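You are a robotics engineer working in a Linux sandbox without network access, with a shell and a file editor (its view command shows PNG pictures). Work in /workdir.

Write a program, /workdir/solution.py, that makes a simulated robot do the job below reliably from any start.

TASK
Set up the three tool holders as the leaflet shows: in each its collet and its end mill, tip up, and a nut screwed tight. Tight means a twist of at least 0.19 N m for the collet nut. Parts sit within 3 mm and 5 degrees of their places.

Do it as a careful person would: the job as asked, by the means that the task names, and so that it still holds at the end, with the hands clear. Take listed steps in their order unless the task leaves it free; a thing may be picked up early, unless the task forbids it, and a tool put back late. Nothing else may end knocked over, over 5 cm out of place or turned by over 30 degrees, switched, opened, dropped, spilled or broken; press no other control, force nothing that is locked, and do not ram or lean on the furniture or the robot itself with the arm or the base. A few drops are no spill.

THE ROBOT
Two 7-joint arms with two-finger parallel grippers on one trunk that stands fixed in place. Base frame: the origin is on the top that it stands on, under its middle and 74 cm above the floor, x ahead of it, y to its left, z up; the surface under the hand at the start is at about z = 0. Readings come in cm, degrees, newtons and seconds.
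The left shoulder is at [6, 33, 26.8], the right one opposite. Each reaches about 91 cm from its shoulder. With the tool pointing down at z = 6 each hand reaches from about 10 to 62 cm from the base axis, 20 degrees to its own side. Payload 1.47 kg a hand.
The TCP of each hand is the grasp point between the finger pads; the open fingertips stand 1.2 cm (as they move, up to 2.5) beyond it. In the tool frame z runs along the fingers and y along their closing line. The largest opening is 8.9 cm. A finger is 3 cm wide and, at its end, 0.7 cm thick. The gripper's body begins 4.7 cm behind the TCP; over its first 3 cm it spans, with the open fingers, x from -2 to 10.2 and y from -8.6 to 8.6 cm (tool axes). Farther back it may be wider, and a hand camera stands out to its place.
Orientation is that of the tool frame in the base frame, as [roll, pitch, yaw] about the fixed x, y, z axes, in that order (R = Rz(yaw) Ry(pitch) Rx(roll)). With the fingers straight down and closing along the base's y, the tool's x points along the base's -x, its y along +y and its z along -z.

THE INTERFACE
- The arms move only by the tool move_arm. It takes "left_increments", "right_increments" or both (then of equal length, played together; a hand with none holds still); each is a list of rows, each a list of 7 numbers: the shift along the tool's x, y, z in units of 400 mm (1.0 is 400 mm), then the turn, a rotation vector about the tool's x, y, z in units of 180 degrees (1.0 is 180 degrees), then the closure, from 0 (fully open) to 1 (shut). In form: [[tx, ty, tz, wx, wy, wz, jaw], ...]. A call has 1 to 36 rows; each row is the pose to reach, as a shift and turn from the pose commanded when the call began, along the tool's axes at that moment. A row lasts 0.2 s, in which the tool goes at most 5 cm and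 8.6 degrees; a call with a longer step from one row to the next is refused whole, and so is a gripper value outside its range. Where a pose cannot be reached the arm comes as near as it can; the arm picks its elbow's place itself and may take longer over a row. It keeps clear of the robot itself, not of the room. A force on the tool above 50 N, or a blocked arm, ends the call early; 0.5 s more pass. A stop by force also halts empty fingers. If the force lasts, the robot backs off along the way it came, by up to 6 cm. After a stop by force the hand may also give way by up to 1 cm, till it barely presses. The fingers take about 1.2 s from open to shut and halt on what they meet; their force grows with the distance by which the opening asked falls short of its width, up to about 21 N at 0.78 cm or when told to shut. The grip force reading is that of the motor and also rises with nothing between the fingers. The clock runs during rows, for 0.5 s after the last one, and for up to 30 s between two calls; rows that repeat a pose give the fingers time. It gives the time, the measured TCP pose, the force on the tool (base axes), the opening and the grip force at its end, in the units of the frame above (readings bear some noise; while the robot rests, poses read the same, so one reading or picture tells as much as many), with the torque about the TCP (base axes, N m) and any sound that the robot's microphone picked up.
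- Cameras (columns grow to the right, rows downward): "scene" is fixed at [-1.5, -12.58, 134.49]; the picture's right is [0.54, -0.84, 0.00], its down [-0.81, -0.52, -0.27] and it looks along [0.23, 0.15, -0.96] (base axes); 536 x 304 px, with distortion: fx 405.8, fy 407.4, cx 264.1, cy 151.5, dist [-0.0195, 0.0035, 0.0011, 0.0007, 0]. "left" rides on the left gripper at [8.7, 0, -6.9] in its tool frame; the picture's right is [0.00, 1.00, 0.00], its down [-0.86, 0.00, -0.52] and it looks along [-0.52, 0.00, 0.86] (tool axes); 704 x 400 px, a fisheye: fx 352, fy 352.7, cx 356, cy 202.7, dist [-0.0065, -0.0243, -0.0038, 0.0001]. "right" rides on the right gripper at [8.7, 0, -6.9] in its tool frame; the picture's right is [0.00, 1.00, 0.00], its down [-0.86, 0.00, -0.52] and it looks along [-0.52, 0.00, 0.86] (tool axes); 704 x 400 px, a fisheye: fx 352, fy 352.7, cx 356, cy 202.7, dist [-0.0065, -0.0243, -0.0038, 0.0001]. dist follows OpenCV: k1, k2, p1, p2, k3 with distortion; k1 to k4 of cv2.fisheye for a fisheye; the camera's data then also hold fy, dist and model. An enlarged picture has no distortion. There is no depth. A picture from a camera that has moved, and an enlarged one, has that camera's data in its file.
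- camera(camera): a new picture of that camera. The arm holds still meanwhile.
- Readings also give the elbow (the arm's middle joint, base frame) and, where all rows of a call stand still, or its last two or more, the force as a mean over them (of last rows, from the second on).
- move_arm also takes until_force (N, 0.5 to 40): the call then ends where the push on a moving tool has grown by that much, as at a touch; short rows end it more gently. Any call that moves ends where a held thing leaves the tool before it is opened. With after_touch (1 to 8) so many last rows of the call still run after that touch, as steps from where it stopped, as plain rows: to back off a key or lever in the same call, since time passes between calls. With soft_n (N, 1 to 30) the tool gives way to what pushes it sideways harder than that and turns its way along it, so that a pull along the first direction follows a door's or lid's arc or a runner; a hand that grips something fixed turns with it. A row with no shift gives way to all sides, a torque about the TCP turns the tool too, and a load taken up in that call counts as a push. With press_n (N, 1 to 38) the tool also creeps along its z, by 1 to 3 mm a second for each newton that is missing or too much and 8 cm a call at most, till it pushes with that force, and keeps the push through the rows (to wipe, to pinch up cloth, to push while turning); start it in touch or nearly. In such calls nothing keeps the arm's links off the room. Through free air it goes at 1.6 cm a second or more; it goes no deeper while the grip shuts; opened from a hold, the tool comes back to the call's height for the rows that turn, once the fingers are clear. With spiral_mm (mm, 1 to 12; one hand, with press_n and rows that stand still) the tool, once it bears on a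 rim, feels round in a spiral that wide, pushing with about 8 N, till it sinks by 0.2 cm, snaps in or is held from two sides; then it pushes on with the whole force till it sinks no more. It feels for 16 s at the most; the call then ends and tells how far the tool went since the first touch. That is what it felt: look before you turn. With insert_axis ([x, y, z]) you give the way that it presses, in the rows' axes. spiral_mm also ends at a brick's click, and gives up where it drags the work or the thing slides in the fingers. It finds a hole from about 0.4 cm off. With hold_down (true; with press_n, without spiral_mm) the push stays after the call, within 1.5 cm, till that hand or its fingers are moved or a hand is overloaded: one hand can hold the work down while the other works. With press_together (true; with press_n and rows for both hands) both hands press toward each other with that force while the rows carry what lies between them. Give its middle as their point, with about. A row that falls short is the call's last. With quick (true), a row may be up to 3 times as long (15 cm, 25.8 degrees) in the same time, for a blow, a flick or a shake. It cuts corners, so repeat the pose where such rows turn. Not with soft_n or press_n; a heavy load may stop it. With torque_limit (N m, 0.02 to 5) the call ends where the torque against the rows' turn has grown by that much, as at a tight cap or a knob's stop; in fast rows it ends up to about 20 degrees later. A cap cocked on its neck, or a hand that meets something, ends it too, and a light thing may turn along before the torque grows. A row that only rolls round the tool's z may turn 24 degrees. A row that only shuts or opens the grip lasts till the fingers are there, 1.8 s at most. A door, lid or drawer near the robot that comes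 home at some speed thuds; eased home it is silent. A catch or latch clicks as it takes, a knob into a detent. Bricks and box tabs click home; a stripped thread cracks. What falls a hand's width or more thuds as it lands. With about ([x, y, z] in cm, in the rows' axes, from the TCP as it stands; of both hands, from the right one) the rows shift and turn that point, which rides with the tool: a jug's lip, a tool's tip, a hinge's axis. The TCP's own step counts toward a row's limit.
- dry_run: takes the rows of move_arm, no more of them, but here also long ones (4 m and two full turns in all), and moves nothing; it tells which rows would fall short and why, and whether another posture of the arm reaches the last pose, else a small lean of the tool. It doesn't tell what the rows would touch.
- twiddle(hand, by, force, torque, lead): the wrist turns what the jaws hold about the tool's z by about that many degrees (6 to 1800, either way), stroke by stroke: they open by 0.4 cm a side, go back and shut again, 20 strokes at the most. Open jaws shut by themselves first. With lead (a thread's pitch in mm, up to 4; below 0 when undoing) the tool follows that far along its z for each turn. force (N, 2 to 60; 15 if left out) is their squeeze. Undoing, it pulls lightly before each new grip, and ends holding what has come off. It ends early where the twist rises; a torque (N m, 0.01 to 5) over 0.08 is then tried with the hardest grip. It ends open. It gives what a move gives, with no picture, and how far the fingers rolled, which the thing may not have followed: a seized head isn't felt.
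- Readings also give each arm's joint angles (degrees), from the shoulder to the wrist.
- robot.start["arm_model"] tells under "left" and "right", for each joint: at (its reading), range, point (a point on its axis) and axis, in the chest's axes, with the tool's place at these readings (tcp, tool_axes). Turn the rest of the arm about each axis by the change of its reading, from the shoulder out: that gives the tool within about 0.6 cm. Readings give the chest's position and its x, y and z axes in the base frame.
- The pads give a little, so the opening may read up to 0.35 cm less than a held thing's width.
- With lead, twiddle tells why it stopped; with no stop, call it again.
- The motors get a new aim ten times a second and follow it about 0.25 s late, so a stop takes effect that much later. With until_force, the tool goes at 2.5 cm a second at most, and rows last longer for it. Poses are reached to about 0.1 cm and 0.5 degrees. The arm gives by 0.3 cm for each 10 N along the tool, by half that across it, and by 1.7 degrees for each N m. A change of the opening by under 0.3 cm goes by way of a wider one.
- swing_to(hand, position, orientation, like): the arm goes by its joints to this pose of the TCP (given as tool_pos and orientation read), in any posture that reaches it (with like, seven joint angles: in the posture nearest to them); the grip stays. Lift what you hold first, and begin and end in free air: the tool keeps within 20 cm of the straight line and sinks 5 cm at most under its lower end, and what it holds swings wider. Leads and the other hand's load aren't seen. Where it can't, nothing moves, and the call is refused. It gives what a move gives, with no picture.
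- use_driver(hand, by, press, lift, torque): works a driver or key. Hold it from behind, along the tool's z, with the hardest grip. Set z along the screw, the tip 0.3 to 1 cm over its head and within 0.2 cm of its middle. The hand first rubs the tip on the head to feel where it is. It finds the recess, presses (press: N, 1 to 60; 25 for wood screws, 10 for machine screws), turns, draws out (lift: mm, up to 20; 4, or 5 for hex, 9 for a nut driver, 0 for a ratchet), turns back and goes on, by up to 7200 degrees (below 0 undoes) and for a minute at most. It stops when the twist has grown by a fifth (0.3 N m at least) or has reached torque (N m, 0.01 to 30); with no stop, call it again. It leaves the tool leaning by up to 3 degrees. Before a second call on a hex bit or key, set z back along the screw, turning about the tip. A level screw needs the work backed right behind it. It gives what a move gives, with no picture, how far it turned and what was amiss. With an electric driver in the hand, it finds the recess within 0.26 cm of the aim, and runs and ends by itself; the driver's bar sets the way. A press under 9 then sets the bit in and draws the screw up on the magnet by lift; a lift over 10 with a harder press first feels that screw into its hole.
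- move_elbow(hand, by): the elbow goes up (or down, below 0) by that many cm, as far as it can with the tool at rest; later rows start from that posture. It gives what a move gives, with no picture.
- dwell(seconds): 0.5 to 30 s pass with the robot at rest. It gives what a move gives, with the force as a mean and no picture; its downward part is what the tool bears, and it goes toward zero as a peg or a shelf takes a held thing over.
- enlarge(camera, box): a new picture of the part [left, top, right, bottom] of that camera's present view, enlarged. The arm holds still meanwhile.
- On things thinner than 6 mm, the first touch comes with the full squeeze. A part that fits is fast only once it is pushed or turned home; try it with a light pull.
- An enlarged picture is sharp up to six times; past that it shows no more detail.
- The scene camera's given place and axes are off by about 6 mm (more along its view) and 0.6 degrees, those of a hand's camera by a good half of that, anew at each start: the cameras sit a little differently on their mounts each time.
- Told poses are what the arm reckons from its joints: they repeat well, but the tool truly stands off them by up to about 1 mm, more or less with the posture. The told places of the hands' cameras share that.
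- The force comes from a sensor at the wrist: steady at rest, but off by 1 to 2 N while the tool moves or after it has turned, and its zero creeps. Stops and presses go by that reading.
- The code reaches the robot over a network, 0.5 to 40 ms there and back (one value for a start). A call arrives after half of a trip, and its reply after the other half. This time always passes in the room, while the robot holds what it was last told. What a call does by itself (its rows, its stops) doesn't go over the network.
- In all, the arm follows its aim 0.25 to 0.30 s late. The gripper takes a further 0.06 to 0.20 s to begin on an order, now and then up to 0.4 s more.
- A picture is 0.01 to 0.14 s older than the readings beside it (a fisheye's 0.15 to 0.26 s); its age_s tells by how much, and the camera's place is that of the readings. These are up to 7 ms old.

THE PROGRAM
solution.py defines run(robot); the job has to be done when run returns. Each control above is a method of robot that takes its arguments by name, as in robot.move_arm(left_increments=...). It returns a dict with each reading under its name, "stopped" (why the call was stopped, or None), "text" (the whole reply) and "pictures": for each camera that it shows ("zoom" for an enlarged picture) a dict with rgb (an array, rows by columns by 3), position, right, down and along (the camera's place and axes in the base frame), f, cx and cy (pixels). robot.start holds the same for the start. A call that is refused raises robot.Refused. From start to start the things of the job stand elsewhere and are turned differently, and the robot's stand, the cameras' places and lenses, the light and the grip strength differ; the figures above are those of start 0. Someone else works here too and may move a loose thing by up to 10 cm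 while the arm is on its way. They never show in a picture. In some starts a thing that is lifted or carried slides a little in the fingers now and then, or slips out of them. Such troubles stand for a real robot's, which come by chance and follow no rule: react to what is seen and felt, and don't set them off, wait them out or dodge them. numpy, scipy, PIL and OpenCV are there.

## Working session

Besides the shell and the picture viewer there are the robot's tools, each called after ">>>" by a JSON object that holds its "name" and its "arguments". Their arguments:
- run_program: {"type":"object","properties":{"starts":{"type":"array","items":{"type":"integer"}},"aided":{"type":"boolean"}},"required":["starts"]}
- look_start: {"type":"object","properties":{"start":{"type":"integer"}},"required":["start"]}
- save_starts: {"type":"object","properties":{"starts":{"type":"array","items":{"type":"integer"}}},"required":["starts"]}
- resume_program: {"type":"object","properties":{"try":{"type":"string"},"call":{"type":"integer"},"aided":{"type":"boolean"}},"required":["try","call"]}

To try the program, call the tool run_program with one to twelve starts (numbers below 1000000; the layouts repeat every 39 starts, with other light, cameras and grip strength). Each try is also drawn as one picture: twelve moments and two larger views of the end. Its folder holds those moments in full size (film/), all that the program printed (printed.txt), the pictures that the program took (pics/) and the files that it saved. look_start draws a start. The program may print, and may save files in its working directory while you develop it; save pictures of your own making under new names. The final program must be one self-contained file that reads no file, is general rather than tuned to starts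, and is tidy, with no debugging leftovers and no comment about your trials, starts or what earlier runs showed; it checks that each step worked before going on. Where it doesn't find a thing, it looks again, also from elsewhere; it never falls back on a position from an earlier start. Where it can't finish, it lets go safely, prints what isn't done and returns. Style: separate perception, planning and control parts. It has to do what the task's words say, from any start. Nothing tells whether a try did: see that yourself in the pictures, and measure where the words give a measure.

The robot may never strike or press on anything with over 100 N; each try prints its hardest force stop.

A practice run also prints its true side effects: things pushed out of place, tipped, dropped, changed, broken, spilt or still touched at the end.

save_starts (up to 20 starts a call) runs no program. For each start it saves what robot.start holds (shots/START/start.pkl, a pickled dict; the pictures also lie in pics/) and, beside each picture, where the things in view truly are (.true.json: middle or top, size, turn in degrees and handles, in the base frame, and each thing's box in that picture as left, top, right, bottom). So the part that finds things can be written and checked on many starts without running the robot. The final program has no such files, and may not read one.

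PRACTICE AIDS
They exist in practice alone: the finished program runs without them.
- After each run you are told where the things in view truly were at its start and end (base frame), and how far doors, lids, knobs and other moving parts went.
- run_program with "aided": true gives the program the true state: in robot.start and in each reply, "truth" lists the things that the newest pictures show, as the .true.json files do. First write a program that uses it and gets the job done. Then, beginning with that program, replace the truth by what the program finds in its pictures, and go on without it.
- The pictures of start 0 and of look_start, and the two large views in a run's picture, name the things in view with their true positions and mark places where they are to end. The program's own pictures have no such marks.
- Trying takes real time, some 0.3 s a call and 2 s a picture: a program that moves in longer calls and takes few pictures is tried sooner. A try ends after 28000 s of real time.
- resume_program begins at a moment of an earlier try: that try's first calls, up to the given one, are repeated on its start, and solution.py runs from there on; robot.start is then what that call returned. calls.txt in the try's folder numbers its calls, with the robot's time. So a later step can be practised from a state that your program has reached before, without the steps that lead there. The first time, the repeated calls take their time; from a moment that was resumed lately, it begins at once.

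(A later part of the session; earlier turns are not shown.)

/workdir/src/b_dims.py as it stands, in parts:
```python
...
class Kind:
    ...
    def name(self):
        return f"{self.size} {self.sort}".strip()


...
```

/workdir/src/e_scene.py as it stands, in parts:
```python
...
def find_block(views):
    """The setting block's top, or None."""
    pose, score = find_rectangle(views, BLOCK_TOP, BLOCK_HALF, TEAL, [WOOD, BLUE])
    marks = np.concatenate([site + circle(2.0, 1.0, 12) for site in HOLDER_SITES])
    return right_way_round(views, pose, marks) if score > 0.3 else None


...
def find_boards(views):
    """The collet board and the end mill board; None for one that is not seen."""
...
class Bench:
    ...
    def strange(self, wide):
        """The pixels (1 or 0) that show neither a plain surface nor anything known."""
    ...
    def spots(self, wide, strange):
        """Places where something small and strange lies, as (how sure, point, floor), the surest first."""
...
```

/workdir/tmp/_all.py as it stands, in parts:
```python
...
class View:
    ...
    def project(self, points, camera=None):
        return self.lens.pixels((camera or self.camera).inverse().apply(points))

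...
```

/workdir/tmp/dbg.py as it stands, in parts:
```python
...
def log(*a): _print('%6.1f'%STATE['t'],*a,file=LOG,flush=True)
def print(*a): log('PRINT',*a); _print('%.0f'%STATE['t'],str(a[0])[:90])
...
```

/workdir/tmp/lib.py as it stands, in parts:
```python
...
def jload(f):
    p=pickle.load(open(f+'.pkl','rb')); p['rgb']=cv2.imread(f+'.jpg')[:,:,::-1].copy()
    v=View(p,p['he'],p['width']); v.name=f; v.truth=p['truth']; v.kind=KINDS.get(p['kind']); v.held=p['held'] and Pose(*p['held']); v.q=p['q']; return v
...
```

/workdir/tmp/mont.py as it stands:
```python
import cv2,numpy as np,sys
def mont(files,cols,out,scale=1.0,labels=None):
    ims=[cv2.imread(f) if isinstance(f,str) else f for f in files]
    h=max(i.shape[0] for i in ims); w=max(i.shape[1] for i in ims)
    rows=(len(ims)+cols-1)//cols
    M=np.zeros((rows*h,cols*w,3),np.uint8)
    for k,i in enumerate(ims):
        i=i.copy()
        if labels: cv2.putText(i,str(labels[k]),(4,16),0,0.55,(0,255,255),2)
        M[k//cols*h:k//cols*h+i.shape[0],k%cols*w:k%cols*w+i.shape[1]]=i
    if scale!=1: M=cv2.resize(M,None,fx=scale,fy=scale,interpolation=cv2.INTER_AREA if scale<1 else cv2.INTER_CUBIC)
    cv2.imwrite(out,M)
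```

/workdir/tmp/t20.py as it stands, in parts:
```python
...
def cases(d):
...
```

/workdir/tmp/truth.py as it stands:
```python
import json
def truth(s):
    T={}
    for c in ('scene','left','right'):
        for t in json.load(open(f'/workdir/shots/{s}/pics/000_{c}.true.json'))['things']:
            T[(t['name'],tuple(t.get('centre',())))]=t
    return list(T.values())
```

```bash
cd /workdir && cat src/j_job.py; cat tmp/dbg.py; cat build.sh; cat tmp/lib.py; cat tmp/t20.py tmp/t21.py
```

```text
# ======================================================================================
# Control: the job
# ======================================================================================

class Job:
    """Follows the leaflet: all collets, then all end mills, then the nuts."""

    def __init__(self, robot):
        self.crew = Crew(robot)
        self.bench, self.scout = self.crew.bench, Scout(self.crew)
        self.tight = set()

    def run(self):
        self.scout.survey()
        for hand in self.crew.hands:
            self.scout.calibrate(hand)
        self.scout.search(self.wanted(), self.all_found, [0])
        for kinds in (COLLETS, MILLS):
            for size in SIZES:
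                self.fit(kinds[size], size)
        for size in SIZES:
            self.fit(NUT, size)
            self.tighten(size)

    def wanted(self):
        """The kinds of the parts that are not yet fitted, one entry for each part."""
        return [kind for size in SIZES for kind in (COLLETS[size], MILLS[size], NUT) if kind not in self.bench.fitted[size]]

    def all_found(self):
        wanted = self.wanted()
        return all(len(self.bench.loose(kind)) >= wanted.count(kind) for kind in wanted)

    def find(self, kind):
        """The loose parts of this kind; the bench is searched if none is known."""
        def found():
            return self.bench.loose(kind)
        if not self.scout.search(self.wanted(), found, [0]):
            self.scout.survey()
            if not self.scout.search(self.wanted(), found, [0, 1, 2]):
                raise Stuck(f"the {kind.name} is not found")
        return found()

    def plan(self, kind, size, tried):
        """The best move for a part of this kind, and the hand that is to make it."""
        parts = sorted(self.find(kind), key=lambda part: part.pose.tilt - min(
            np.linalg.norm(part.middle - base) for base in self.bench.bases))
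        move = best_move([MovePlanner(self.bench, hand.arm, self.crew.other_arm(hand), part, size, tried)
                          for part in parts for hand in self.crew.nearest_first(part.middle)])
        if move is None:
            raise Stuck(f"no way is found to take the {kind.name} to its holder")
        return move, next(hand for hand in self.crew.hands if hand.arm is move.arm)

    def fit(self, kind, size):
        """Gets a part into the holder of this size, whatever detours that takes."""
        tried = []
        for _ in range(10):
            move, hand = self.plan(kind, size, tried)
            part = move.part
            try:
                part = self.pick(hand, part, move, tried)
                if move.place is None:
                    return self.insert(hand, size, move, tried)
                self.set_down(hand, move.put.q, move.place, move.grip.opening)
            except Trouble as trouble:
                print(f"{kind.name}: {trouble}")
                self.recover(hand, part, move)
        raise Stuck(f"the {kind.name} does not go into its holder")

    def recover(self, hand, part, move):
        """Leaves the hand empty and up, and looks at what lies round it."""
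        try:
            if hand.kind and hand.grips(hand.kind):
                self.rise(hand)
                self.set_down(hand, move.pick.q, part.pose, move.grip.opening)
        except Trouble as trouble:
            print(f"{part.kind.name}: {trouble}")
        hand.kind = None
        hand.set_opening(max(hand.width, move.grip.opening))
        self.rise(hand)
        self.scout.review(hand, self.wanted())

    def rise(self, hand):
        """Takes the hand straight up till it and its load are above everything."""
        lowest = hand.pose.apply(hand.bulk())[:, 2].min()
        by = max(self.bench.stack_top(size) for size in SIZES) + 1.5 - lowest
        if by > 0.5:
            hand.slide(hand.pose.shifted(by * UP), step=2.5)

    def check_hold(self, hand):
        if not hand.grips(hand.kind):
            raise Trouble("it has slipped out of the fingers")

    def pick(self, hand, part, move, tried):
        """Takes a part up. Returns it as it last lay."""
        planned, grip = part.pose, move.grip
        self.crew.travel(hand, move.pick.q)
        hover = hand.pose
        hand.set_opening(grip.opening)
        if not hand.faces(part.middle):
            hand.slide(move.pick.work.shifted(LOOK_HEIGHT * UP), step=0.6, rest=3, until_force=GENTLE)
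        tried.append(move.pick.work)
        part = self.scout.confirm(hand, part, 1.5)
        self.scout.review(hand, self.wanted())
        for height in (LOOK_HEIGHT, 0.0):
            work = carried(move.pick.work, planned, part.pose)
            if self.crew.room(hand, part).clearance(*stacked([work]), hand_points(grip.opening))[0] < 0.1:
                raise Trouble("it lies otherwise than planned for")
            if height:
                why = hand.slide(work.shifted(height * UP), step=2.0, rest=3)
                part = part if why else self.scout.confirm(hand, part, 0.5)
            else:
                along_pads = unit(UP - work.R[:, 1] * work.R[2, 1])
                why = hand.slide(work.shifted(4.5 * along_pads)) or hand.slide(work, step=0.6, until_force=GENTLE)
            if why:
                raise Trouble(f"the hand does not get down to it: {why}")
        hand.set_opening(0.0)
        self.bench.forget(part)
        if not hand.grips(part.kind):
            raise Trouble(f"the fingers stand at {hand.width:.1f} cm")
        hand.kind, hand.held = part.kind, centred(work.inverse() * part.pose)
        why = hand.slide(work.shifted(3.0 * UP), step=0.6, until_force=2 * GENTLE) \
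            or hand.slide(work.shifted((hover.p - work.p)[2] * UP), step=2.0)
        self.check_hold(hand)
        if why:
            raise Trouble(f"it does not come up: {why}")
        return part

    def sight_load(self, hand):
        """Measures how the part sits in the fingers."""
        self.check_hold(hand)
        kind = hand.kind
        view = hand.zoom((hand.pose * hand.held).at(min(2.5, kind.shape.height / 2)), 4.2)
        held, score = locate_held(view, kind, hand.held)
        if score > FAIR_MATCH:
            hand.held = held

    def bring(self, hand, foot, **how):
        """Moves the held part straight to this pose. Returns why it stopped short, or None."""
        why = hand.slide(carried(hand.pose, hand.pose * hand.held, foot), **how)
        self.check_hold(hand)
        return why

    def let_go(self, hand, opening):
        hand.set_opening(opening)
        hand.kind = None

    def set_down(self, hand, q, place, opening):
        """Puts the held part down at a place on the bench, coming from the posture q above it."""
        kind = hand.kind
        self.crew.travel(hand, q)
        self.sight_load(hand)
        self.bring(hand, place.shifted(3.5 * UP), step=2.0, rest=3)
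        self.sight_load(hand)
        self.bring(hand, place.shifted(3.2 * UP))
        self.bring(hand, place.shifted(-0.4 * UP), step=0.3, until_force=GENTLE / 2)
        self.bench.note(Part(kind, hand.pose * hand.held, FAIR_MATCH, kind.sort == "end mill" and place.tilt < 10))
        self.let_go(hand, opening)
        self.rise(hand)

    def insert(self, hand, size, move, tried):
        """Puts the held part into the holder of this size, lets go of it and checks that it sits."""
        kind, bench = hand.kind, self.bench
        self.crew.travel(hand, move.put.q)
        self.sight_load(hand)
        self.scout.sight_holder(hand, size, 1.2)
        heights = [bench.stack_top(size) - BLOCK_TOP + 1.0] + [kind.mouth + 1.0] * (kind is NUT)
        for attempt in range(4):
            for height in heights:
                why = self.bring(hand, bench.holders[size].shifted(height * UP), step=0.8, rest=3, until_force=GENTLE)
                if why:
                    tried.append(move.put.work)
                    raise Trouble(f"it does not get to the holder: {why}")
                self.sight_load(hand)
                self.scout.sight_holder(hand, size, 0.3)
                self.bring(hand, bench.holders[size].shifted(height * UP))
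            heights = heights[-1:]
            holder, release = bench.holders[size], release_height(kind, hand.held)
            if release > kind.mouth - 0.45:
                raise Trouble("too little of it stands out of the fingers")
            beyond = 0.3 if release in (kind.seat, NUT_ON_THREAD) else 0.0
            self.bring(hand, holder.shifted((release - beyond) * UP), step=0.3, until_force=GENTLE)
            if attempt >= 1 and (hand.pose * hand.held).p[2] - holder.p[2] > release + 0.28:
                hand.feel_in()
                self.check_hold(hand)
            if (hand.pose * hand.held).p[2] - holder.p[2] < release + 0.28:
                break
        else:
            tried.append(move.put.work)
            raise Trouble("it is blocked at the holder's mouth")
        self.let_go(hand, move.grip.opening)
        hand.slide(hand.pose.shifted(max(LOOK_HEIGHT, bench.stack_top(size) - hand.pose.p[2] + 3) * UP), step=1.5, rest=3)
        self.check_seat(self.scout.sight_holder(hand, size, 0.3), kind, size)
        bench.fitted[size].append(kind)
        self.rise(hand)

    def check_seat(self, view, kind, size):
        holder = self.bench.holders[size]
        if kind.sort == "end mill":
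            if not has_mill(view, size, holder.shifted(kind.mouth * UP)):
                raise Trouble("it is not seen in the collet")
            return
        pose, score = locate_fitted(view, kind, holder, self.bench.in_front())
        proud = pose.p[2] - holder.p[2] - (NUT_ON_THREAD if kind is NUT else kind.seat)
        if score < FAIR_MATCH:
            raise Trouble("it is not seen at the holder")
        if proud > 0.22 or pose.tilt > 4:
            self.bench.note(Part(kind, pose, score))
            raise Trouble(f"it sits {proud:.1f} cm too high and leans by {pose.tilt:.0f} degrees")

    def tighten(self, size):
        """Screws the nut on a holder down till it takes the torque, and checks its height."""
        bench, grip = self.bench, replace(grips(NUT, [0.75], 0, 0)[0], opening=7.4)
        plans = []
        for hand in self.crew.nearest_first(bench.holders[size].p):
            visit = plan_visit(hand.arm, self.crew.room(hand, size), NUT, grip, bench.holders[size].shifted(NUT_ON_THREAD * UP),
                               (LOOK_HEIGHT + 1, LOOK_HEIGHT + 2))
            plans += [(visit.cost + np.linalg.norm(hand.pose.p - visit.work.p) / 60, hand.side, hand, visit)] if visit else []
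        if not plans:
            raise Stuck(f"no hand has room to turn the nut on the {size} holder")
        _, _, hand, visit = min(plans)
        self.crew.travel(hand, visit.q)
        hand.set_opening(grip.opening)
        for _ in range(3):
            height, at_torque = self.nut_height(hand, size), False
            for _ in range(6):
                place = bench.holders[size].shifted(max(height, NUT.seat + 0.1) * UP)
                work = carried(hand.pose, hand.pose * grip.held, place)
                why = hand.slide(work.shifted(max(0.0, (hand.pose.p - work.p)[2]) * UP)) or hand.slide(work, step=0.6, until_force=GENTLE)
                if why:
                    raise Stuck(f"the hand does not get down to the nut: {why}")
                at_torque = hand.screw(360, TIGHT_TORQUE)
                if hand.stopped:
                    break
                height -= THREAD_PITCH_MM / 10
            hand.set_opening(grip.opening)
            hand.slide(work.shifted((LOOK_HEIGHT + 1) * UP), step=1.5, rest=3)
            if at_torque and self.nut_height(hand, size) < NUT.seat + 0.15:
                self.tight.add(size)
                return self.rise(hand)
        raise Stuck(f"the nut on the {size} holder does not come tight")

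    def nut_height(self, hand, size):
        view = self.scout.sight_holder(hand, size, 0.6)
        holder = self.bench.holders[size]
        pose, score = locate_fitted(view, NUT, holder, self.bench.stack(size)[1:2])
        if score < FAIR_MATCH:
            raise Stuck(f"the nut is not seen on the {size} holder")
        return pose.p[2] - holder.p[2]

    def left_to_do(self):
        return [f"the {kind.name} is not in the {size} holder" for size in SIZES for kind in (COLLETS[size], MILLS[size], NUT)
                if kind not in self.bench.fitted[size]] + [f"the nut of the {size} holder is not tight" for size in SIZES if size not in self.tight]

    def withdraw(self):
        for hand in self.crew.hands:
            try:
                self.crew.send_aside(hand)
            except Trouble as trouble:
                print(trouble)


def run(robot):
    job = Job(robot)
    try:
        job.run()
    except (Trouble, Stuck) as trouble:
        print(f"Giving up: {trouble}")
    job.withdraw()
    print("Not done: " + "; ".join(job.left_to_do()) if job.left_to_do() else "All three holders are set up and tight.")


# ---------------- debugging harness (not part of the solution)
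import pickle, time, traceback
np.set_printoptions(suppress=True,precision=2,linewidth=200)
LOG=open('log.txt','w'); STATE={'t':0,'truth':[],'n':0,'tag':''}
_print=print
def log(*a): _print('%6.1f'%STATE['t'],*a,file=LOG,flush=True)
def print(*a): log('PRINT',*a); _print('%.0f'%STATE['t'],str(a[0])[:90])
SEEN={}
READ={}
def watch(rep):
    READ.update({k:v for k,v in rep.items() if k.endswith(('tool_pos','finger_force'))})
    for t in rep.get('truth') or []:
        if 'centre' not in t: continue
        c=np.array(t['centre']); old=SEEN.setdefault(t['name'],[])
        if any(np.linalg.norm(c-o)<.45 for o in old): continue
        if any(np.linalg.norm(c-READ[h+'_tool_pos'])<7 and READ[h+'_finger_force']>5 for h in('left','right')): continue
        if len(old)>=(3 if t['name']=='collet nut' else 1) and not(c[2]>12 and t.get('tilt',0)<1): log('TRUTH',t['name'],'now',c,'t',t.get('tilt'),'before',old[-3:])
        old.append(c)
class Spy:
    def __init__(s,r): s._r=r; s.start=r.start; s.Refused=r.Refused
    def __getattr__(s,n):
        def f(**k):
            rep=getattr(s._r,n)(**k); STATE['t']=rep.get('time_s',STATE['t']); STATE['rep']=rep
            if rep.get('truth'): STATE['truth']=rep['truth']
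            watch(rep)
            extra=[l for l in rep.get('text','').split('\n') if l and ('reach' in l or not l.startswith(('left_','right_','left ','right ','chest','time_s','stopped: None')))]
            if n not in('camera','enlarge') and (rep.get('stopped') or extra):
                h=k.get('hand') or ('left' if 'left_increments' in k else 'right')
                log('   ',n,h,rep[h+'_tool_pos'],'F',rep[h+'_force'],'w',rep[h+'_gripper_width'],str(rep.get('stopped'))[:110],[e[:260] for e in extra if not e.startswith('stopped')])
            return rep
        return f
_v=Hand._view
def _view(self,picture):
    STATE['n']+=1; name='v%03d'%STATE['n']
    cv2.imwrite(name+'.jpg',picture['rgb'][:,:,::-1],[1,97])
    pickle.dump({**{k:v for k,v in picture.items() if k!='rgb'},'width':self.width,'q':self.q,'he':self.mount_error,'side':self.side,'held':self.held and (self.held.p,self.held.R),'kind':self.kind and self.kind.name,'truth':STATE['truth']},open(name+'.pkl','wb'))
    return _v(self,picture)
Hand._view=_view
def near(p):
    T=[t for t in STATE['truth'] if 'centre' in t and t['name'].endswith(('collet','nut','mill'))]
    if not T: return ''
    t=min(T,key=lambda t:np.linalg.norm(p-t['centre'])); return '| true %s d=%s t%s'%(t['name'],p-t['centre'],t['tilt'])
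def P(part): return '%s %s t%.1f m%.2f %s'%(part.kind.name,part.middle,part.pose.tilt,part.match,near(part.middle))
def wrap(owner,name,show=None,enter=None):
    g=globals(); f=getattr(owner,name) if owner else g[name]
    def w(*a,**k):
        if enter: log(name,enter(*a))
        t=time.process_time(); r=f(*a,**k)
        if show: log('  ',name,'v%03d'%STATE['n'],'%.1fs'%(time.process_time()-t),show(r,*a))
        return r
    setattr(owner,name,w) if owner else g.__setitem__(name,w)
wrap(None,'recognise',lambda r,w,c,spot,*a:P(r)+' so%.2f spot%s'%(stands_out(w,r.shape,r.pose,np.zeros((1,3)))[0],spot))
wrap(None,'locate_loose',lambda r,*a:P(r))
_oe=on_edges
def on_edges(*a):
    r=_oe(*a); STATE['oe']=r.mean(); return r
wrap(None,'has_mill',lambda r,*a:'%s %.2f'%(r,STATE['oe']))
wrap(None,'locate_held',lambda r,v,k,e:'%s ax%s m%.2f change %s %s'%(r[0].p,r[0].axis,r[1],r[0].p-e.p,near((v.tool*r[0]).at(k.shape.height/2))))
wrap(None,'locate_fitted',lambda r,v,k,h,*a:'%s %s t%.1f m%.2f %s'%(k.name,r[0].p-h.p,r[0].tilt,r[1],near(r[0].at(k.shape.height/2))))
_loc=locate
def locate(views,shape,guess,*a):
    r=_loc(views,shape,guess,*a)
    if shape is HOLDER: log('   holder v%03d'%STATE['n'],r[0].p,'moved',r[0].p-guess.p,'m%.2f'%r[1])
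    return r
wrap(None,'calibrate',lambda r,*a:'%s %s deg %s'%(r[0][:3],np.degrees(r[0][3:]),r[1].p))
wrap(Scout,'survey',lambda r,s:'block %s %.0f boards %s holders %s'%(s.bench.block.p,s.bench.block.yaw,[b and (b.p,round(b.yaw)) for b in(s.bench.collet_board,s.bench.mill_board)],{k:v.p for k,v in s.bench.holders.items()}))
def M(r,*a):
    m,h=r; part=m.part; g=m.grip
    return '%s %s %s gt%.0f fr%.1f o%.1f c%.1f+%.1f+%.1f q%s q%s'%(h.side,P(part),'->%s t%.0f'%(m.place.p,m.place.tilt) if m.place else '',math.degrees(math.asin(np.clip(-g.held.axis[0],-1,1))),free_length(part.kind,g.held),g.opening,g.cost,m.pick.cost,m.put.cost,np.degrees(m.pick.q).round(),np.degrees(m.put.q).round())
wrap(Job,'plan',M)
wrap(Job,'fit',None,lambda s,k,z:k.name+' '+z)
wrap(Job,'tighten',None,lambda s,z:z)
for n in('insert','set_down','recover'): wrap(Job,n,None,lambda s,h,*a:'%s w%.2f'%(h.side,h.width))
wrap(Job,'let_go',None,lambda s,h,*a:'foot %s F%s'%((h.pose*h.held).p,h.force))
wrap(Hand,'feel_in',None,lambda h:'')
_run=run
def run(robot):
    watch(robot.start)
    try: _run(Spy(robot))
    except Exception: log(traceback.format_exc()); _print('CRASH',traceback.format_exc()[-150:])
    log('end')
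cd /workdir; cat src/*.py tmp/dbg.py "$@" > solution.py; (cd /tmp && python -c "import sys; sys.path.insert(0,'/workdir'); import solution"); date
import glob,sys,pickle,os
_src=''.join(open(f).read() for f in sorted(glob.glob('/workdir/src/*.py')))
open('/workdir/tmp/_all.py','w').write(_src)
exec(compile(_src,'/workdir/tmp/_all.py','exec'))
sys.path.insert(0,'/workdir/tmp')
from cam import load,start
from mont import mont
def draw(view,items,flip=True):
    im=np.ascontiguousarray(view.rgb[:,:,::-1].clip(0,255).astype(np.uint8))
    for shape,pose in items:
        l,px,n=edge_samples(view,view.camera,shape,pose,0.12,[i for i in items if i[0] is not shape])
        if not len(l): continue
        o=edge_offsets(view,px,n,2)
        for p,k in zip(px,o): cv2.circle(im,(int(p[0]*16),int(p[1]*16)),20,(0,255,0) if abs(k)<1.2 else (0,0,255),-1,cv2.LINE_AA,4)
    return cv2.rotate(im,cv2.ROTATE_180) if flip else im
def grid(r,step):
    g=np.arange(-r,r+1e-6,step); return np.array([[x,y,0] for x in g for y in g])
from truth import truth
def vload(f,he=np.zeros(6)):
    p=load(f); v=View(p,he,p.get('width',p.get('read',{}).get('x'))); v.extra=p.get('extra'); v.name=f; return v
def wides(d): return [vload(f[:-4]) for f in sorted(glob.glob(d+'/w_*.pkl'))]
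np.set_printoptions(suppress=True,precision=2,linewidth=200)
KINDS={k.name:k for k in [NUT,*COLLETS.values(),*MILLS.values()]}
def jload(f):
    p=pickle.load(open(f+'.pkl','rb')); p['rgb']=cv2.imread(f+'.jpg')[:,:,::-1].copy()
    v=View(p,p['he'],p['width']); v.name=f; v.truth=p['truth']; v.kind=KINDS.get(p['kind']); v.held=p['held'] and Pose(*p['held']); v.q=p['q']; return v
def crop(im,v,pt,half,out=430):
    u=np.array(im.shape[1::-1])-1-v.project(pt); M=np.array([[out/2/half,0,out/2-u[0]*out/2/half],[0,out/2/half,out/2-u[1]*out/2/half]])
    return cv2.warpAffine(im,M,(out,out),flags=cv2.INTER_CUBIC)
exec(open('/workdir/tmp/lib.py').read())
import re
def cases(d):
    B=Bench([np.array([6,33.,0]),np.array([6,-33.,0])]); fits=[]
    for l in open(d+'/log.txt'):
        if ' survey ' in l:
            n=[float(x) for x in re.findall(r'-?\d+\.?\d*',l[l.index('block'):])]
            if len(n)<21: continue
            B.block=Pose.level(n[:3],n[3]); B.collet_board=Pose.level(n[4:7],n[7]); B.mill_board=Pose.level(n[8:11],n[11])
            B.holders={k:Pose(np.array(n[12+3*i:15+3*i])) for i,k in enumerate(re.findall(r"'(\w+)'",l))}
        m=re.search(r' fit (.*) (\w+)$',l)
        if m:
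            if fits: B.fitted[fits[-1][1]].append(fits[-1][0])
            fits.append((KINDS[m[1]],m[2]))
        m=re.search(r'recognise v(\d+) .*spot\[(.*)\]',l)
        if m:
            k=int(m[1]); close=jload(f'{d}/v{k:03d}')
            while True:
                k-=1; wide=jload(f'{d}/v{k:03d}')
                if wide.lens.bend is not None: break
            yield B,wide,close,np.array(m[2].split(),float)
if __name__=='__main__':
  out=[]
  for d in sys.argv[2:]:
    for B,wide,close,spot in cases(d):
        st=B.strange(wide); sp=[s for s in B.spots(wide,st) if np.linalg.norm(s[1]-spot)<2.5 and s[0]>.3]
        T=[t for t in close.truth if 'centre' in t and t['name'].endswith(('collet','nut','mill'))]; t=min(T,key=lambda t:np.linalg.norm(spot-t['centre']))
        real=np.linalg.norm(spot-t['centre'])<3 and t['centre'][2]<11 and 'mill' not in t['name']
        if not sp: out.append((close.name,real,None)); continue
        part,ev=recognise(wide,st,close,sp[0][1],sp[0][2],[*COLLETS.values(),NUT],B.in_front())
        t=min(T,key=lambda t:np.linalg.norm(part.middle-t['centre']))
        out.append((close.name,real,ev,part.match,part.kind.name,part.middle,part.pose.tilt,t['name'],part.middle-t['centre'],t['tilt']))
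  pickle.dump(out,open(sys.argv[1],'wb'))
import pickle,numpy as np
np.set_printoptions(suppress=True,precision=2)
O=pickle.load(open('/workdir/tmp/a.pkl','rb'))+pickle.load(open('/workdir/tmp/b.pkl','rb'))
print('no spot: real',[o[0][9:] for o in O if o[2] is None and o[1]],'false',sum(o[2] is None and not o[1] for o in O))
O=[o for o in O if o[2] is not None]
good=lambda o:np.linalg.norm(o[8])<.8 and o[4] in o[7] and abs(o[6]-o[9])<8
S=lambda o:print(o[0][9:],o[1],'ev%.2f m%.2f'%o[2:4],o[4],o[5].round(),'t%.0f'%o[6],'|',o[7],o[8].round(1),o[9])
G=sorted([o for o in O if good(o)],key=lambda o:o[2]); F=sorted([o for o in O if not good(o)],key=lambda o:-o[2]); print(len(G),len(F))
for o in G[:7]: S(o)
print(); 
for o in F[:10]: S(o)
```

```bash
cd /workdir && python tmp/t21.py; cat tmp/v.py; ls runs | tail -5; ls runs/017* | head -30; ls tmp
```

```text
no spot: real ['start7/v019', 'start7/v026', 'start7/v054', 'start12/v064', 'start12/v066', 'start13/v020', 'start13/v024', 'start13/v051', 'start13/v062', 'start19/v025', 'start34/v021', 'start1/v019', 'start1/v025', 'start2/v019', 'start9/v023', 'start9/v024', 'start9/v027', 'start9/v029', 'start18/v020', 'start20/v069', 'start22/v025', 'start38/v060'] false 126
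65 49
start7/v039 True ev0.58 m0.31 small collet [43. 35.  2.] t90 | small collet [0.4 0.3 0. ] 90
start7/v021 True ev0.78 m0.77 large collet [38. 10.  2.] t22 | large collet [ 0.  -0.   0.1] 22
start38/v021 True ev0.84 m0.57 small collet [14. 12.  2.] t90 | small collet [0.1 0.1 0. ] 90
start22/v026 True ev0.87 m0.63 small collet [12. 20.  2.] t0 | small collet [ 0.  -0.2 -0. ] 0
start38/v022 True ev0.94 m0.67 medium collet [31.  5.  2.] t46 | medium collet [ 0.1 -0.  -0.1] 46
start7/v043 True ev0.95 m0.53 small collet [43. 35.  2.] t90 | small collet [0.1 0.1 0. ] 90
start34/v024 True ev0.95 m0.69 small collet [18. 26.  2.] t0 | small collet [-0.1 -0.  -0.1] 0

start7/v154 False ev0.78 m0.60 nut [ 23. -29.   3.] t90 | small end mill [-4.3 -2.  -1.3] 0
start7/v112 False ev0.74 m0.65 large collet [ 22. -28.   2.] t101 | small end mill [-5.2 -1.3 -2.3] 0
start22/v040 False ev0.70 m0.58 nut [38. -7. 10.] t88 | medium end mill [ 9.3 12.9  4.9] 0
start7/v129 False ev0.67 m0.44 nut [ 23. -27.   3.] t87 | small end mill [-3.7 -0.  -1.4] 0
start12/v095 False ev0.64 m0.56 large collet [21. 28.  2.] t102 | collet nut [ 2.8 -0.4  1.2] 0
start7/v132 False ev0.62 m0.41 nut [ 23. -29.   3.] t88 | small end mill [-3.7 -3.  -1.5] 0
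start9/v031 False ev0.59 m0.32 nut [ 8. 38.  2.] t90 | collet nut [-20.7  -5.7   1.4] 0
start1/v031 False ev0.58 m0.33 nut [ 9. 38.  2.] t90 | collet nut [-16.2  -6.6   1.4] 0
start12/v036 False ev0.57 m0.34 nut [  8. -38.   2.] t90 | small end mill [-18.9 -16.4  -2.1] 0
start20/v196 False ev0.54 m0.29 nut [ 9. 37.  2.] t90 | collet nut [-10.2   2.4   1.4] 0
import sys
exec(open('/workdir/tmp/lib.py').read())
d=sys.argv[1]; ims=[]
for n in sys.argv[2:]:
    im=cv2.imread(f'{d}/v{int(n):03d}.jpg'); im=cv2.rotate(im,cv2.ROTATE_180)
    s=430/max(im.shape[:2]); im=cv2.resize(im,None,fx=s,fy=s,interpolation=cv2.INTER_AREA)
    c=np.zeros((430,430,3),np.uint8); c[:im.shape[0],:im.shape[1]]=im
    cv2.putText(c,n,(5,20),0,0.7,(0,0,255),2); ims.append(c)
while len(ims)%3 and len(ims)>3: ims.append(np.zeros_like(ims[0]))
cv2.imwrite('/workdir/tmp/o.png',np.vstack([np.hstack(ims[i:i+3]) for i in range(0,len(ims),3)]))
017_start7
017_start9
018_start18
019_start0
020_start18
runs/017_start1:
calls.txt
film
film.png
log.txt
pics
printed.txt
solution.py
v001.jpg
v001.pkl
v002.jpg
v002.pkl
v003.jpg
v003.pkl
v004.jpg
v004.pkl
v005.jpg
v005.pkl
v006.jpg
v006.pkl
v007.jpg
v007.pkl
v008.jpg
v008.pkl
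v009.jpg
v009.pkl
v010.jpg
v010.pkl
v011.jpg
v011.pkl
_all.py
a.pkl
a.png
a.txt
b.pkl
b.png
b.txt
base.py
cam.py
dbg.py
exp1.py
exp2.py
exp3.py
exp4.py
expc.py
fits.pkl
he0.pkl
kin.py
l0.png
lib.py
m0.png
m12.png
m24.png
measure.py
mont.py
o.png
o1.txt
o2.txt
refine.py
simbench.py
t1.py
t10.py
t11.py
t12.py
t13.py
t14.py
t15.py
t16.py
t17.py
t18.py
t19.py
t2.py
t20.py
t21.py
t3.py
t4.py
t5.py
t6.py
t7.py
t8.py
t9.py
truth.py
v.py
```

```bash
cd /workdir && cat > tmp/t22.py <<'EOF'
exec(open('/workdir/tmp/t20.py').read().split("if __name__")[0])
want=sys.argv[1:]
ims=[]
for w in want:
    d='/workdir/runs/017_'+w.split('/')[0]
    for B,wide,close,spot in cases(d):
        if close.name.endswith(w):
            st=B.strange(wide)
            im=wide.rgb[:,:,::-1].astype(np.uint8).copy(); im2=im.copy(); im2[st>0]=(0,0,255)
            u=wide.project(spot).astype(int); 
            c=lambda i:cv2.resize(cv2.copyMakeBorder(i,60,60,60,60,0)[u[1]:u[1]+120,u[0]:u[0]+120],(240,240))
            t=min([t for t in close.truth if 'centre' in t and t['name'].endswith(('collet','nut','mill'))],key=lambda t:np.linalg.norm(spot-t['centre']))
            print(w,spot,t['name'],t['centre'],[(round(s[0],2),s[1].round()) for s in B.spots(wide,st) if np.linalg.norm(s[1]-spot)<4])
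            ims.append(np.vstack([c(im),c(im2)]))
while len(ims)%6: ims.append(np.zeros_like(ims[0]))
cv2.imwrite('/workdir/tmp/o.png',np.vstack([np.hstack(ims[i:i+6]) for i in range(0,len(ims),6)]))
EOF
python tmp/t22.py start7/v019 start7/v026 start7/v054 start12/v064 start13/v020 start13/v024 start19/v025 start34/v021 start1/v019 start9/v023 start9/v027 start22/v025
```

```text
start7/v019 [45.5 -2.   2. ] collet nut [46.0, -2.0, 1.1] []
start7/v026 [45.75 33.5   2.  ] small collet [44.9, 33.1, 2.1] []
start7/v054 [44.75 37.    2.  ] small collet [45.3, 36.9, 2.1] []
start12/v064 [49.25 23.25  2.  ] medium collet [49.2, 23.6, 1.5] []
start13/v020 [46.75 -5.25  2.  ] collet nut [48.1, -5.0, 1.1] []
start13/v024 [49.   16.75  2.  ] medium collet [48.8, 17.0, 1.5] []
start19/v025 [47.25 23.    2.  ] large collet [47.0, 22.8, 2.1] []
start34/v021 [46.75 19.25  2.  ] collet nut [47.4, 19.6, 1.1] []
start1/v019 [50.5  3.5  2. ] medium collet [49.5, 3.3, 2.1] []
start9/v023 [44.   21.75  2.  ] collet nut [44.4, 22.0, 1.6] []
start9/v027 [44.25 42.5   2.  ] collet nut [45.0, 43.2, 1.1] []
start22/v025 [44. 25.  2.] medium collet [43.4, 24.5, 2.1] []
```

View /workdir/tmp/o.png

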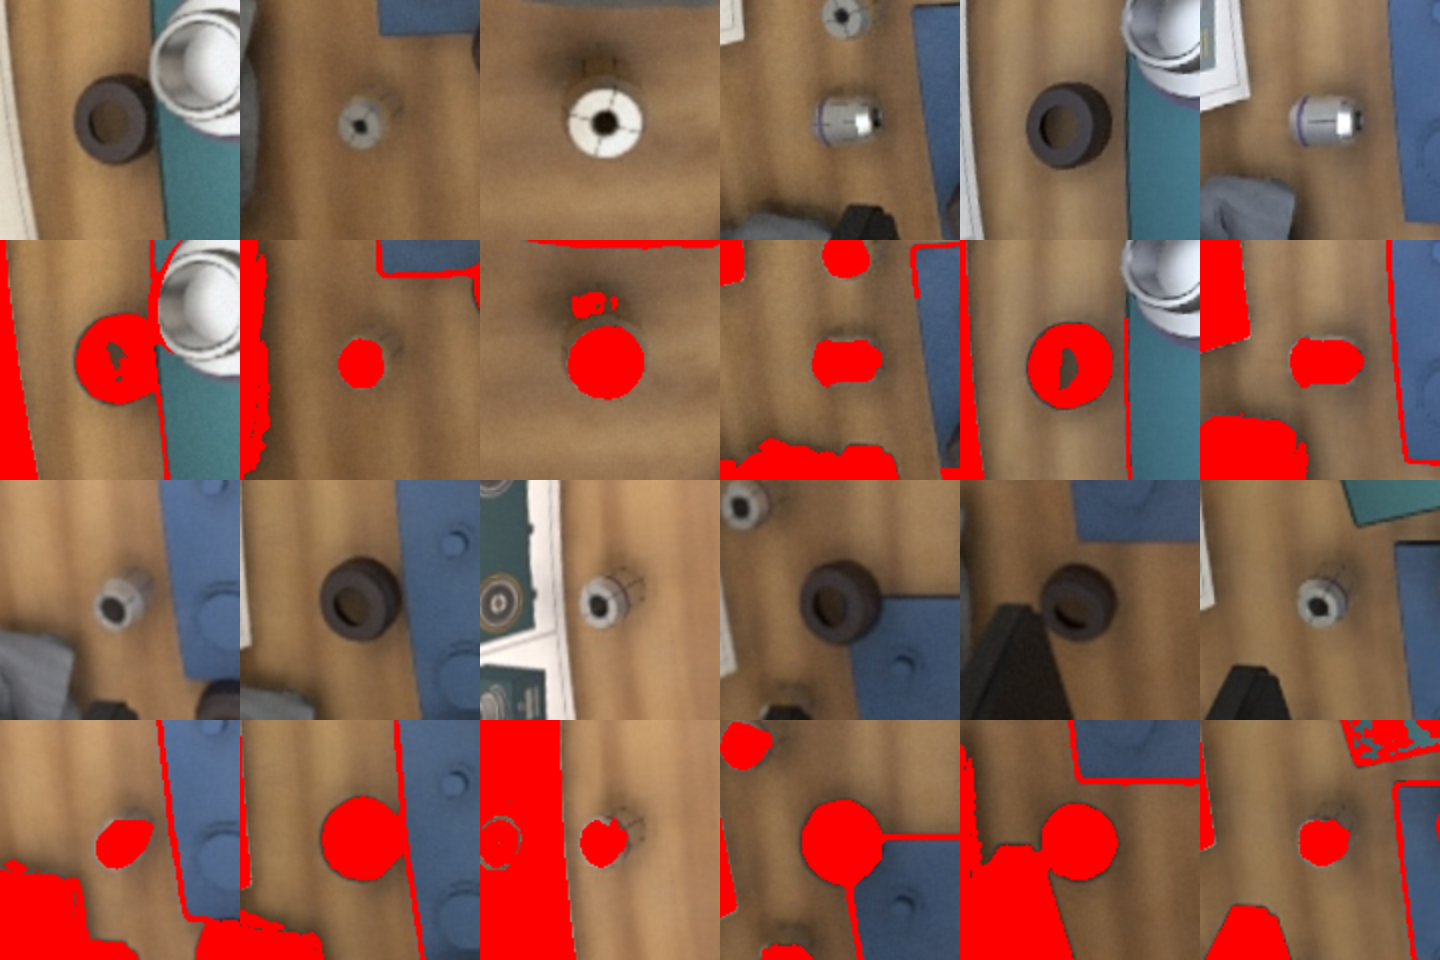

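```bash
cd /workdir && sed -i 's/B=Bench(\[np.array(\[6,33.,0\]),np.array(\[6,-33.,0\])\]); fits=\[\]/B=Bench([np.array([6,33.,0]),np.array([6,-33.,0])]); fits=[]; B.backdrop=Backdrop(front=(53.,53.))/' tmp/t20.py && (python tmp/t20.py tmp/a.pkl runs/017_start{7,12,13,19,34} & python tmp/t20.py tmp/b.pkl runs/017_start{1,2,9,18,20,22,38}; wait) ; python tmp/t21.py
```

```text
no spot: real [] false 99
88 75
start7/v039 True ev0.58 m0.31 small collet [43. 35.  2.] t90 | small collet [0.4 0.3 0. ] 90
start7/v021 True ev0.78 m0.77 large collet [38. 10.  2.] t22 | large collet [ 0.  -0.   0.1] 22
start38/v021 True ev0.84 m0.57 small collet [14. 12.  2.] t90 | small collet [0.1 0.1 0. ] 90
start22/v026 True ev0.87 m0.63 small collet [12. 20.  2.] t0 | small collet [ 0.  -0.2 -0. ] 0
start18/v020 True ev0.92 m0.67 large collet [43.  6.  2.] t0 | large collet [ 0.  0. -0.] 0
start2/v019 True ev0.93 m0.68 small collet [50. -1.  2.] t0 | small collet [ 0.1  0.2 -0. ] 0
start1/v019 True ev0.94 m0.71 medium collet [50.  3.  2.] t0 | medium collet [ 0.1  0.  -0. ] 0

start7/v154 False ev0.78 m0.60 nut [ 23. -29.   3.] t90 | small end mill [-4.3 -2.  -1.3] 0
start7/v112 False ev0.74 m0.65 large collet [ 22. -28.   2.] t101 | small end mill [-5.2 -1.3 -2.3] 0
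start22/v040 False ev0.70 m0.58 nut [38. -7. 10.] t88 | medium end mill [ 9.3 12.9  4.9] 0
start7/v129 False ev0.67 m0.44 nut [ 23. -27.   3.] t87 | small end mill [-3.7 -0.  -1.4] 0
start12/v095 False ev0.64 m0.56 large collet [21. 28.  2.] t102 | collet nut [ 2.8 -0.4  1.2] 0
start7/v132 False ev0.62 m0.41 nut [ 23. -29.   3.] t88 | small end mill [-3.7 -3.  -1.5] 0
start9/v031 False ev0.59 m0.32 nut [ 8. 38.  2.] t90 | collet nut [-20.7  -5.7   1.4] 0
start1/v031 False ev0.58 m0.33 nut [ 9. 38.  2.] t90 | collet nut [-16.2  -6.6   1.4] 0
start12/v036 False ev0.57 m0.34 nut [  8. -38.   2.] t90 | small end mill [-18.9 -16.4  -2.1] 0
start20/v196 False ev0.54 m0.29 nut [ 9. 37.  2.] t90 | collet nut [-10.2   2.4   1.4] 0
```

View /workdir/runs/017_start9/film.png

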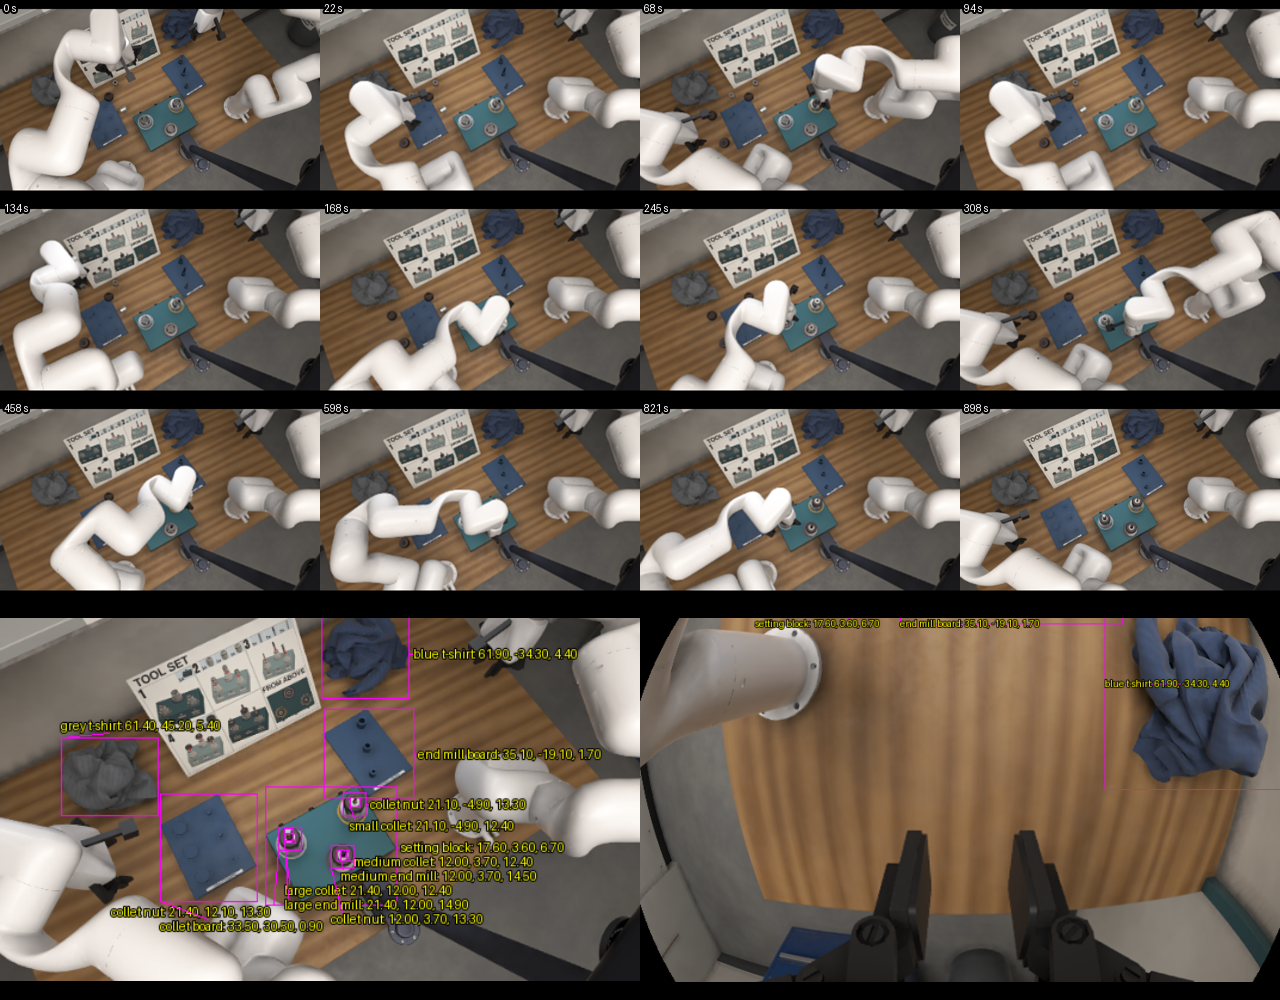

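```bash
cd /workdir && python tmp/t22.py start7/v154 start7/v112 start22/v040 start12/v095 start9/v031 start7/v039; grep -h survey runs/017_start7/log.txt runs/017_start12/log.txt | cut -c1-260; grep -h has_mill runs/017*/log.txt | awk '{print $5,$6}' | sort | uniq -c | awk '{printf "%s %s x%s; ",$2,$3,$1}'
```

```text
start7/v154 [ 23.25 -28.5    2.  ] small end mill [26.9, -26.5, 4.6] [(0.49, array([ 23., -28.,   2.]))]
start7/v112 [ 23.25 -25.75   2.  ] small end mill [26.9, -26.5, 4.6] [(0.37, array([ 23., -26.,   2.]))]
start22/v040 [37.63 -5.6   8.4 ] medium end mill [28.9, -19.5, 5.0] [(0.86, array([37., -5.,  8.])), (0.73, array([42., -5.,  8.]))]
start12/v095 [23.   26.75  2.  ] collet nut [18.7, 28.1, 1.1] [(0.47, array([23., 26.,  2.]))]
start9/v031 [ 7.   37.75  2.  ] collet nut [28.9, 43.2, 1.1] [(0.7, array([ 7., 38.,  2.]))]
start7/v039 [42.75 34.75  2.  ] small collet [42.6, 34.8, 1.5] [(0.63, array([43., 35.,  2.]))]
  37.2    survey v011 6.9s block [31.95 -4.93  7.4 ] -90 boards [(array([33.12, 20.62,  0.8 ]), 0), (array([ 33.86, -29.38,   0.8 ]), -1)] holders {'large': array([ 27.64, -13.66,   7.4 ]), 'small': array([27.54,  3.76,  7.4 ]), 'medium': array([37.01, -4.91, 
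 403.4    survey v105 6.4s block [32.67 -4.99  7.4 ] -90 boards [(array([33.73, 20.38,  0.8 ]), -1), (array([ 33.61, -29.37,   0.8 ]), 179)] holders {'large': array([ 28.43, -13.51,   7.4 ]), 'small': array([28.35,  3.49,  7.4 ]), 'medium': array([37.59, -4.96
  35.1    survey v011 6.9s block [27.75  1.92  7.4 ] -17 boards [(array([ 63.78, -40.71,   0.8 ]), -96), (array([ 33.45, -24.37,   0.8 ]), -1)] holders {'large': array([34.54, -4.68,  7.4 ]), 'small': array([18.42,  0.38,  7.4 ]), 'medium': array([29.21,  6.57
 199.5    survey v060 7.3s block [27.79  2.45  7.4 ] -17 boards [(array([33.44, 25.12,  0.8 ]), -179), (array([ 33.45, -24.62,   0.8 ]), 179)] holders {'large': array([34.63, -4.19,  7.4 ]), 'small': array([18.38,  0.91,  7.4 ]), 'medium': array([29.27,  7.14,
False 0.36 x1; True -0.00 x4; True -0.01 x1; True -0.02 x5; True -0.03 x4; True -0.04 x3; True -0.05 x3; True -0.06 x1; True -0.07 x4; True -0.08 x5; True -0.09 x8; True -0.10 x2; True -0.11 x3; True -0.12 x3; True -0.13 x1; True -0.15 x7; True -0.16 x2; True -0.17 x4; True -0.18 x2; True -0.19 x2; True -0.22 x3; True -0.24 x1; True -0.25 x1; True -0.26 x1; True -0.28 x1; True -0.30 x1; True -0.35 x1; True -0.49 x1; True 0.01 x1; True 0.02 x5; True 0.04 x1; True 0.05 x1; True 0.06 x2; True 0.07 x3; True 0.08 x1; True 0.15 x1; True 0.16 x1; True 0.17 x1; True 0.19 x1; True 0.22 x2; True 0.24 x1; True 0.27 x2; True 0.30 x1; True 0.34 x1; 
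```

View /workdir/tmp/o.png

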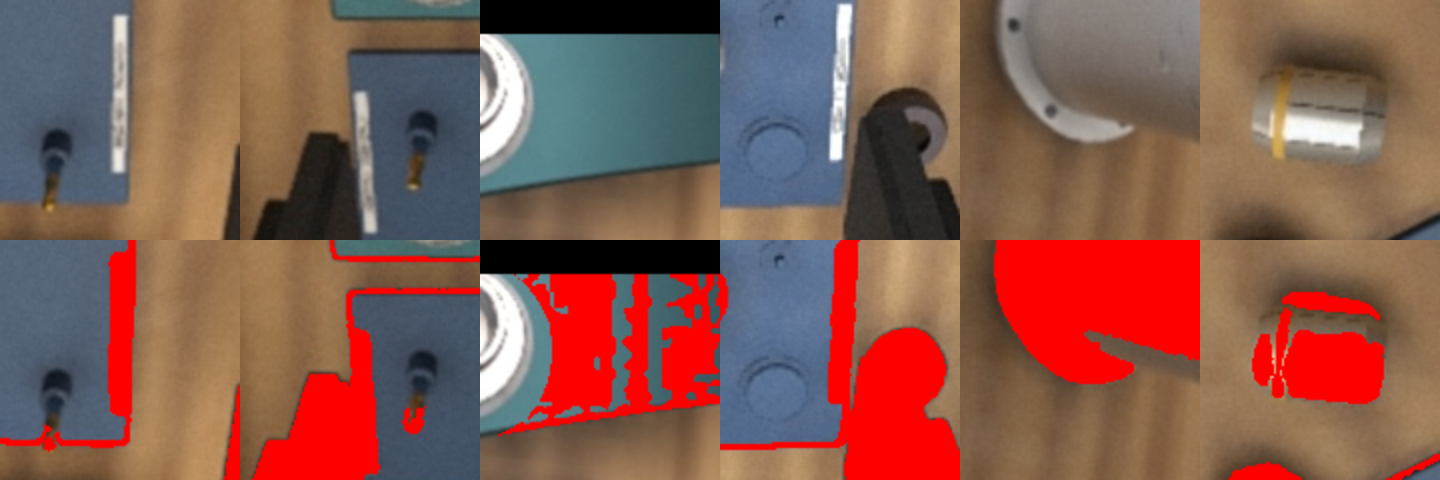

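```bash
cd /workdir && cat > tmp/t23.py <<'EOF'
exec(open('/workdir/tmp/lib.py').read())
import re
for d in sys.argv[1:]:
    ends=[int(m) for m in re.findall(r' survey v(\d+)',open(d+'/log.txt').read())]
    for e in ends[:3]:
        W=[jload(f'{d}/v{k:03d}') for k in range(max(1,e-10),e-2)]; W=[w for w in W if w.lens.bend is not None]
        T={t['name']:t for w in W for t in w.truth if 'centre' in t}
        b=find_block(W); bs=find_boards(W)
        s=d[5:]+' '
        for pose,n in zip([b]+bs,['setting block','collet board','end mill board']):
            s+='| %s %s y%.0f '%(n[:4],(pose.p-T[n]['centre'])[:2].round(1),pose.yaw) if pose and n in T else '| NONE '
        print(s,flush=True)
EOF
(python tmp/t23.py runs/017_start{7,12,13,19,34,38} > tmp/a.txt & python tmp/t23.py runs/017_start{1,2,9,18,20,22} > tmp/b.txt; wait); cat tmp/a.txt tmp/b.txt
```

```text
017_start7 | sett [0.2 0.1] y-89 | coll [-0.5 -0.1] y-1 | end  [0.1 0.1] y-1 
017_start7 | sett [0.3 0.2] y-91 | coll [ 0.2 -0.1] y-1 | end  [0.1 0.1] y0 
017_start12 | sett [ 0.2 -0. ] y-18 | coll [ 0.  -0.9] y1 | end  [-0.1  0.1] y-1 
017_start12 | sett [0.  0.2] y-17 | coll [ 0.  -0.2] y1 | end  [-0.1 -0.1] y-1 
017_start13 | sett [0.3 0.1] y-93 | coll [0.2 0.1] y-1 | end  [ 0.  -0.1] y-1 
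017_start19 | sett [ 0.1 -0.6] y-165 | coll [ 0.3 -0.6] y1 | end  [-0.  -0.1] y-11 
017_start34 | sett [-0.3  0.3] y108 | coll [0.3 0.1] y1 | end  [0.1 0.4] y1 
017_start38 | sett [0.1 0.2] y-91 | coll [ 0.1 -0.3] y-1 | end  [-0.4  0.3] y-4 
017_start1 | sett [-0.3  0.2] y0 | coll [-0.3 -0.4] y-1 | end  [-0.1  0.2] y1 
017_start2 | sett [-0.1  0. ] y79 | coll [ 0.2 -0.1] y1 | end  [0.4 0.3] y3 
017_start9 | sett [ 0.1 -0.2] y89 | coll [ 0.1 -0.6] y1 | end  [0.2 0.5] y3 
017_start18 | sett [-0.1  0.4] y93 | coll [0.1 0.1] y0 | end  [0.1 0.6] y0 
017_start20 | sett [0.5 0.4] y-83 | coll [ 0.3 -0.1] y1 | end  [0.4 0.6] y180 
017_start20 | sett [ 0.4 -0.1] y-83 | coll [ 0.1 -0.1] y0 | end  [0.1 0.1] y0 
017_start22 | sett [ 0.3 -0. ] y-79 | coll [  0.1 -49. ] y-1 | end  [ 0.5 49.7] y3 
```

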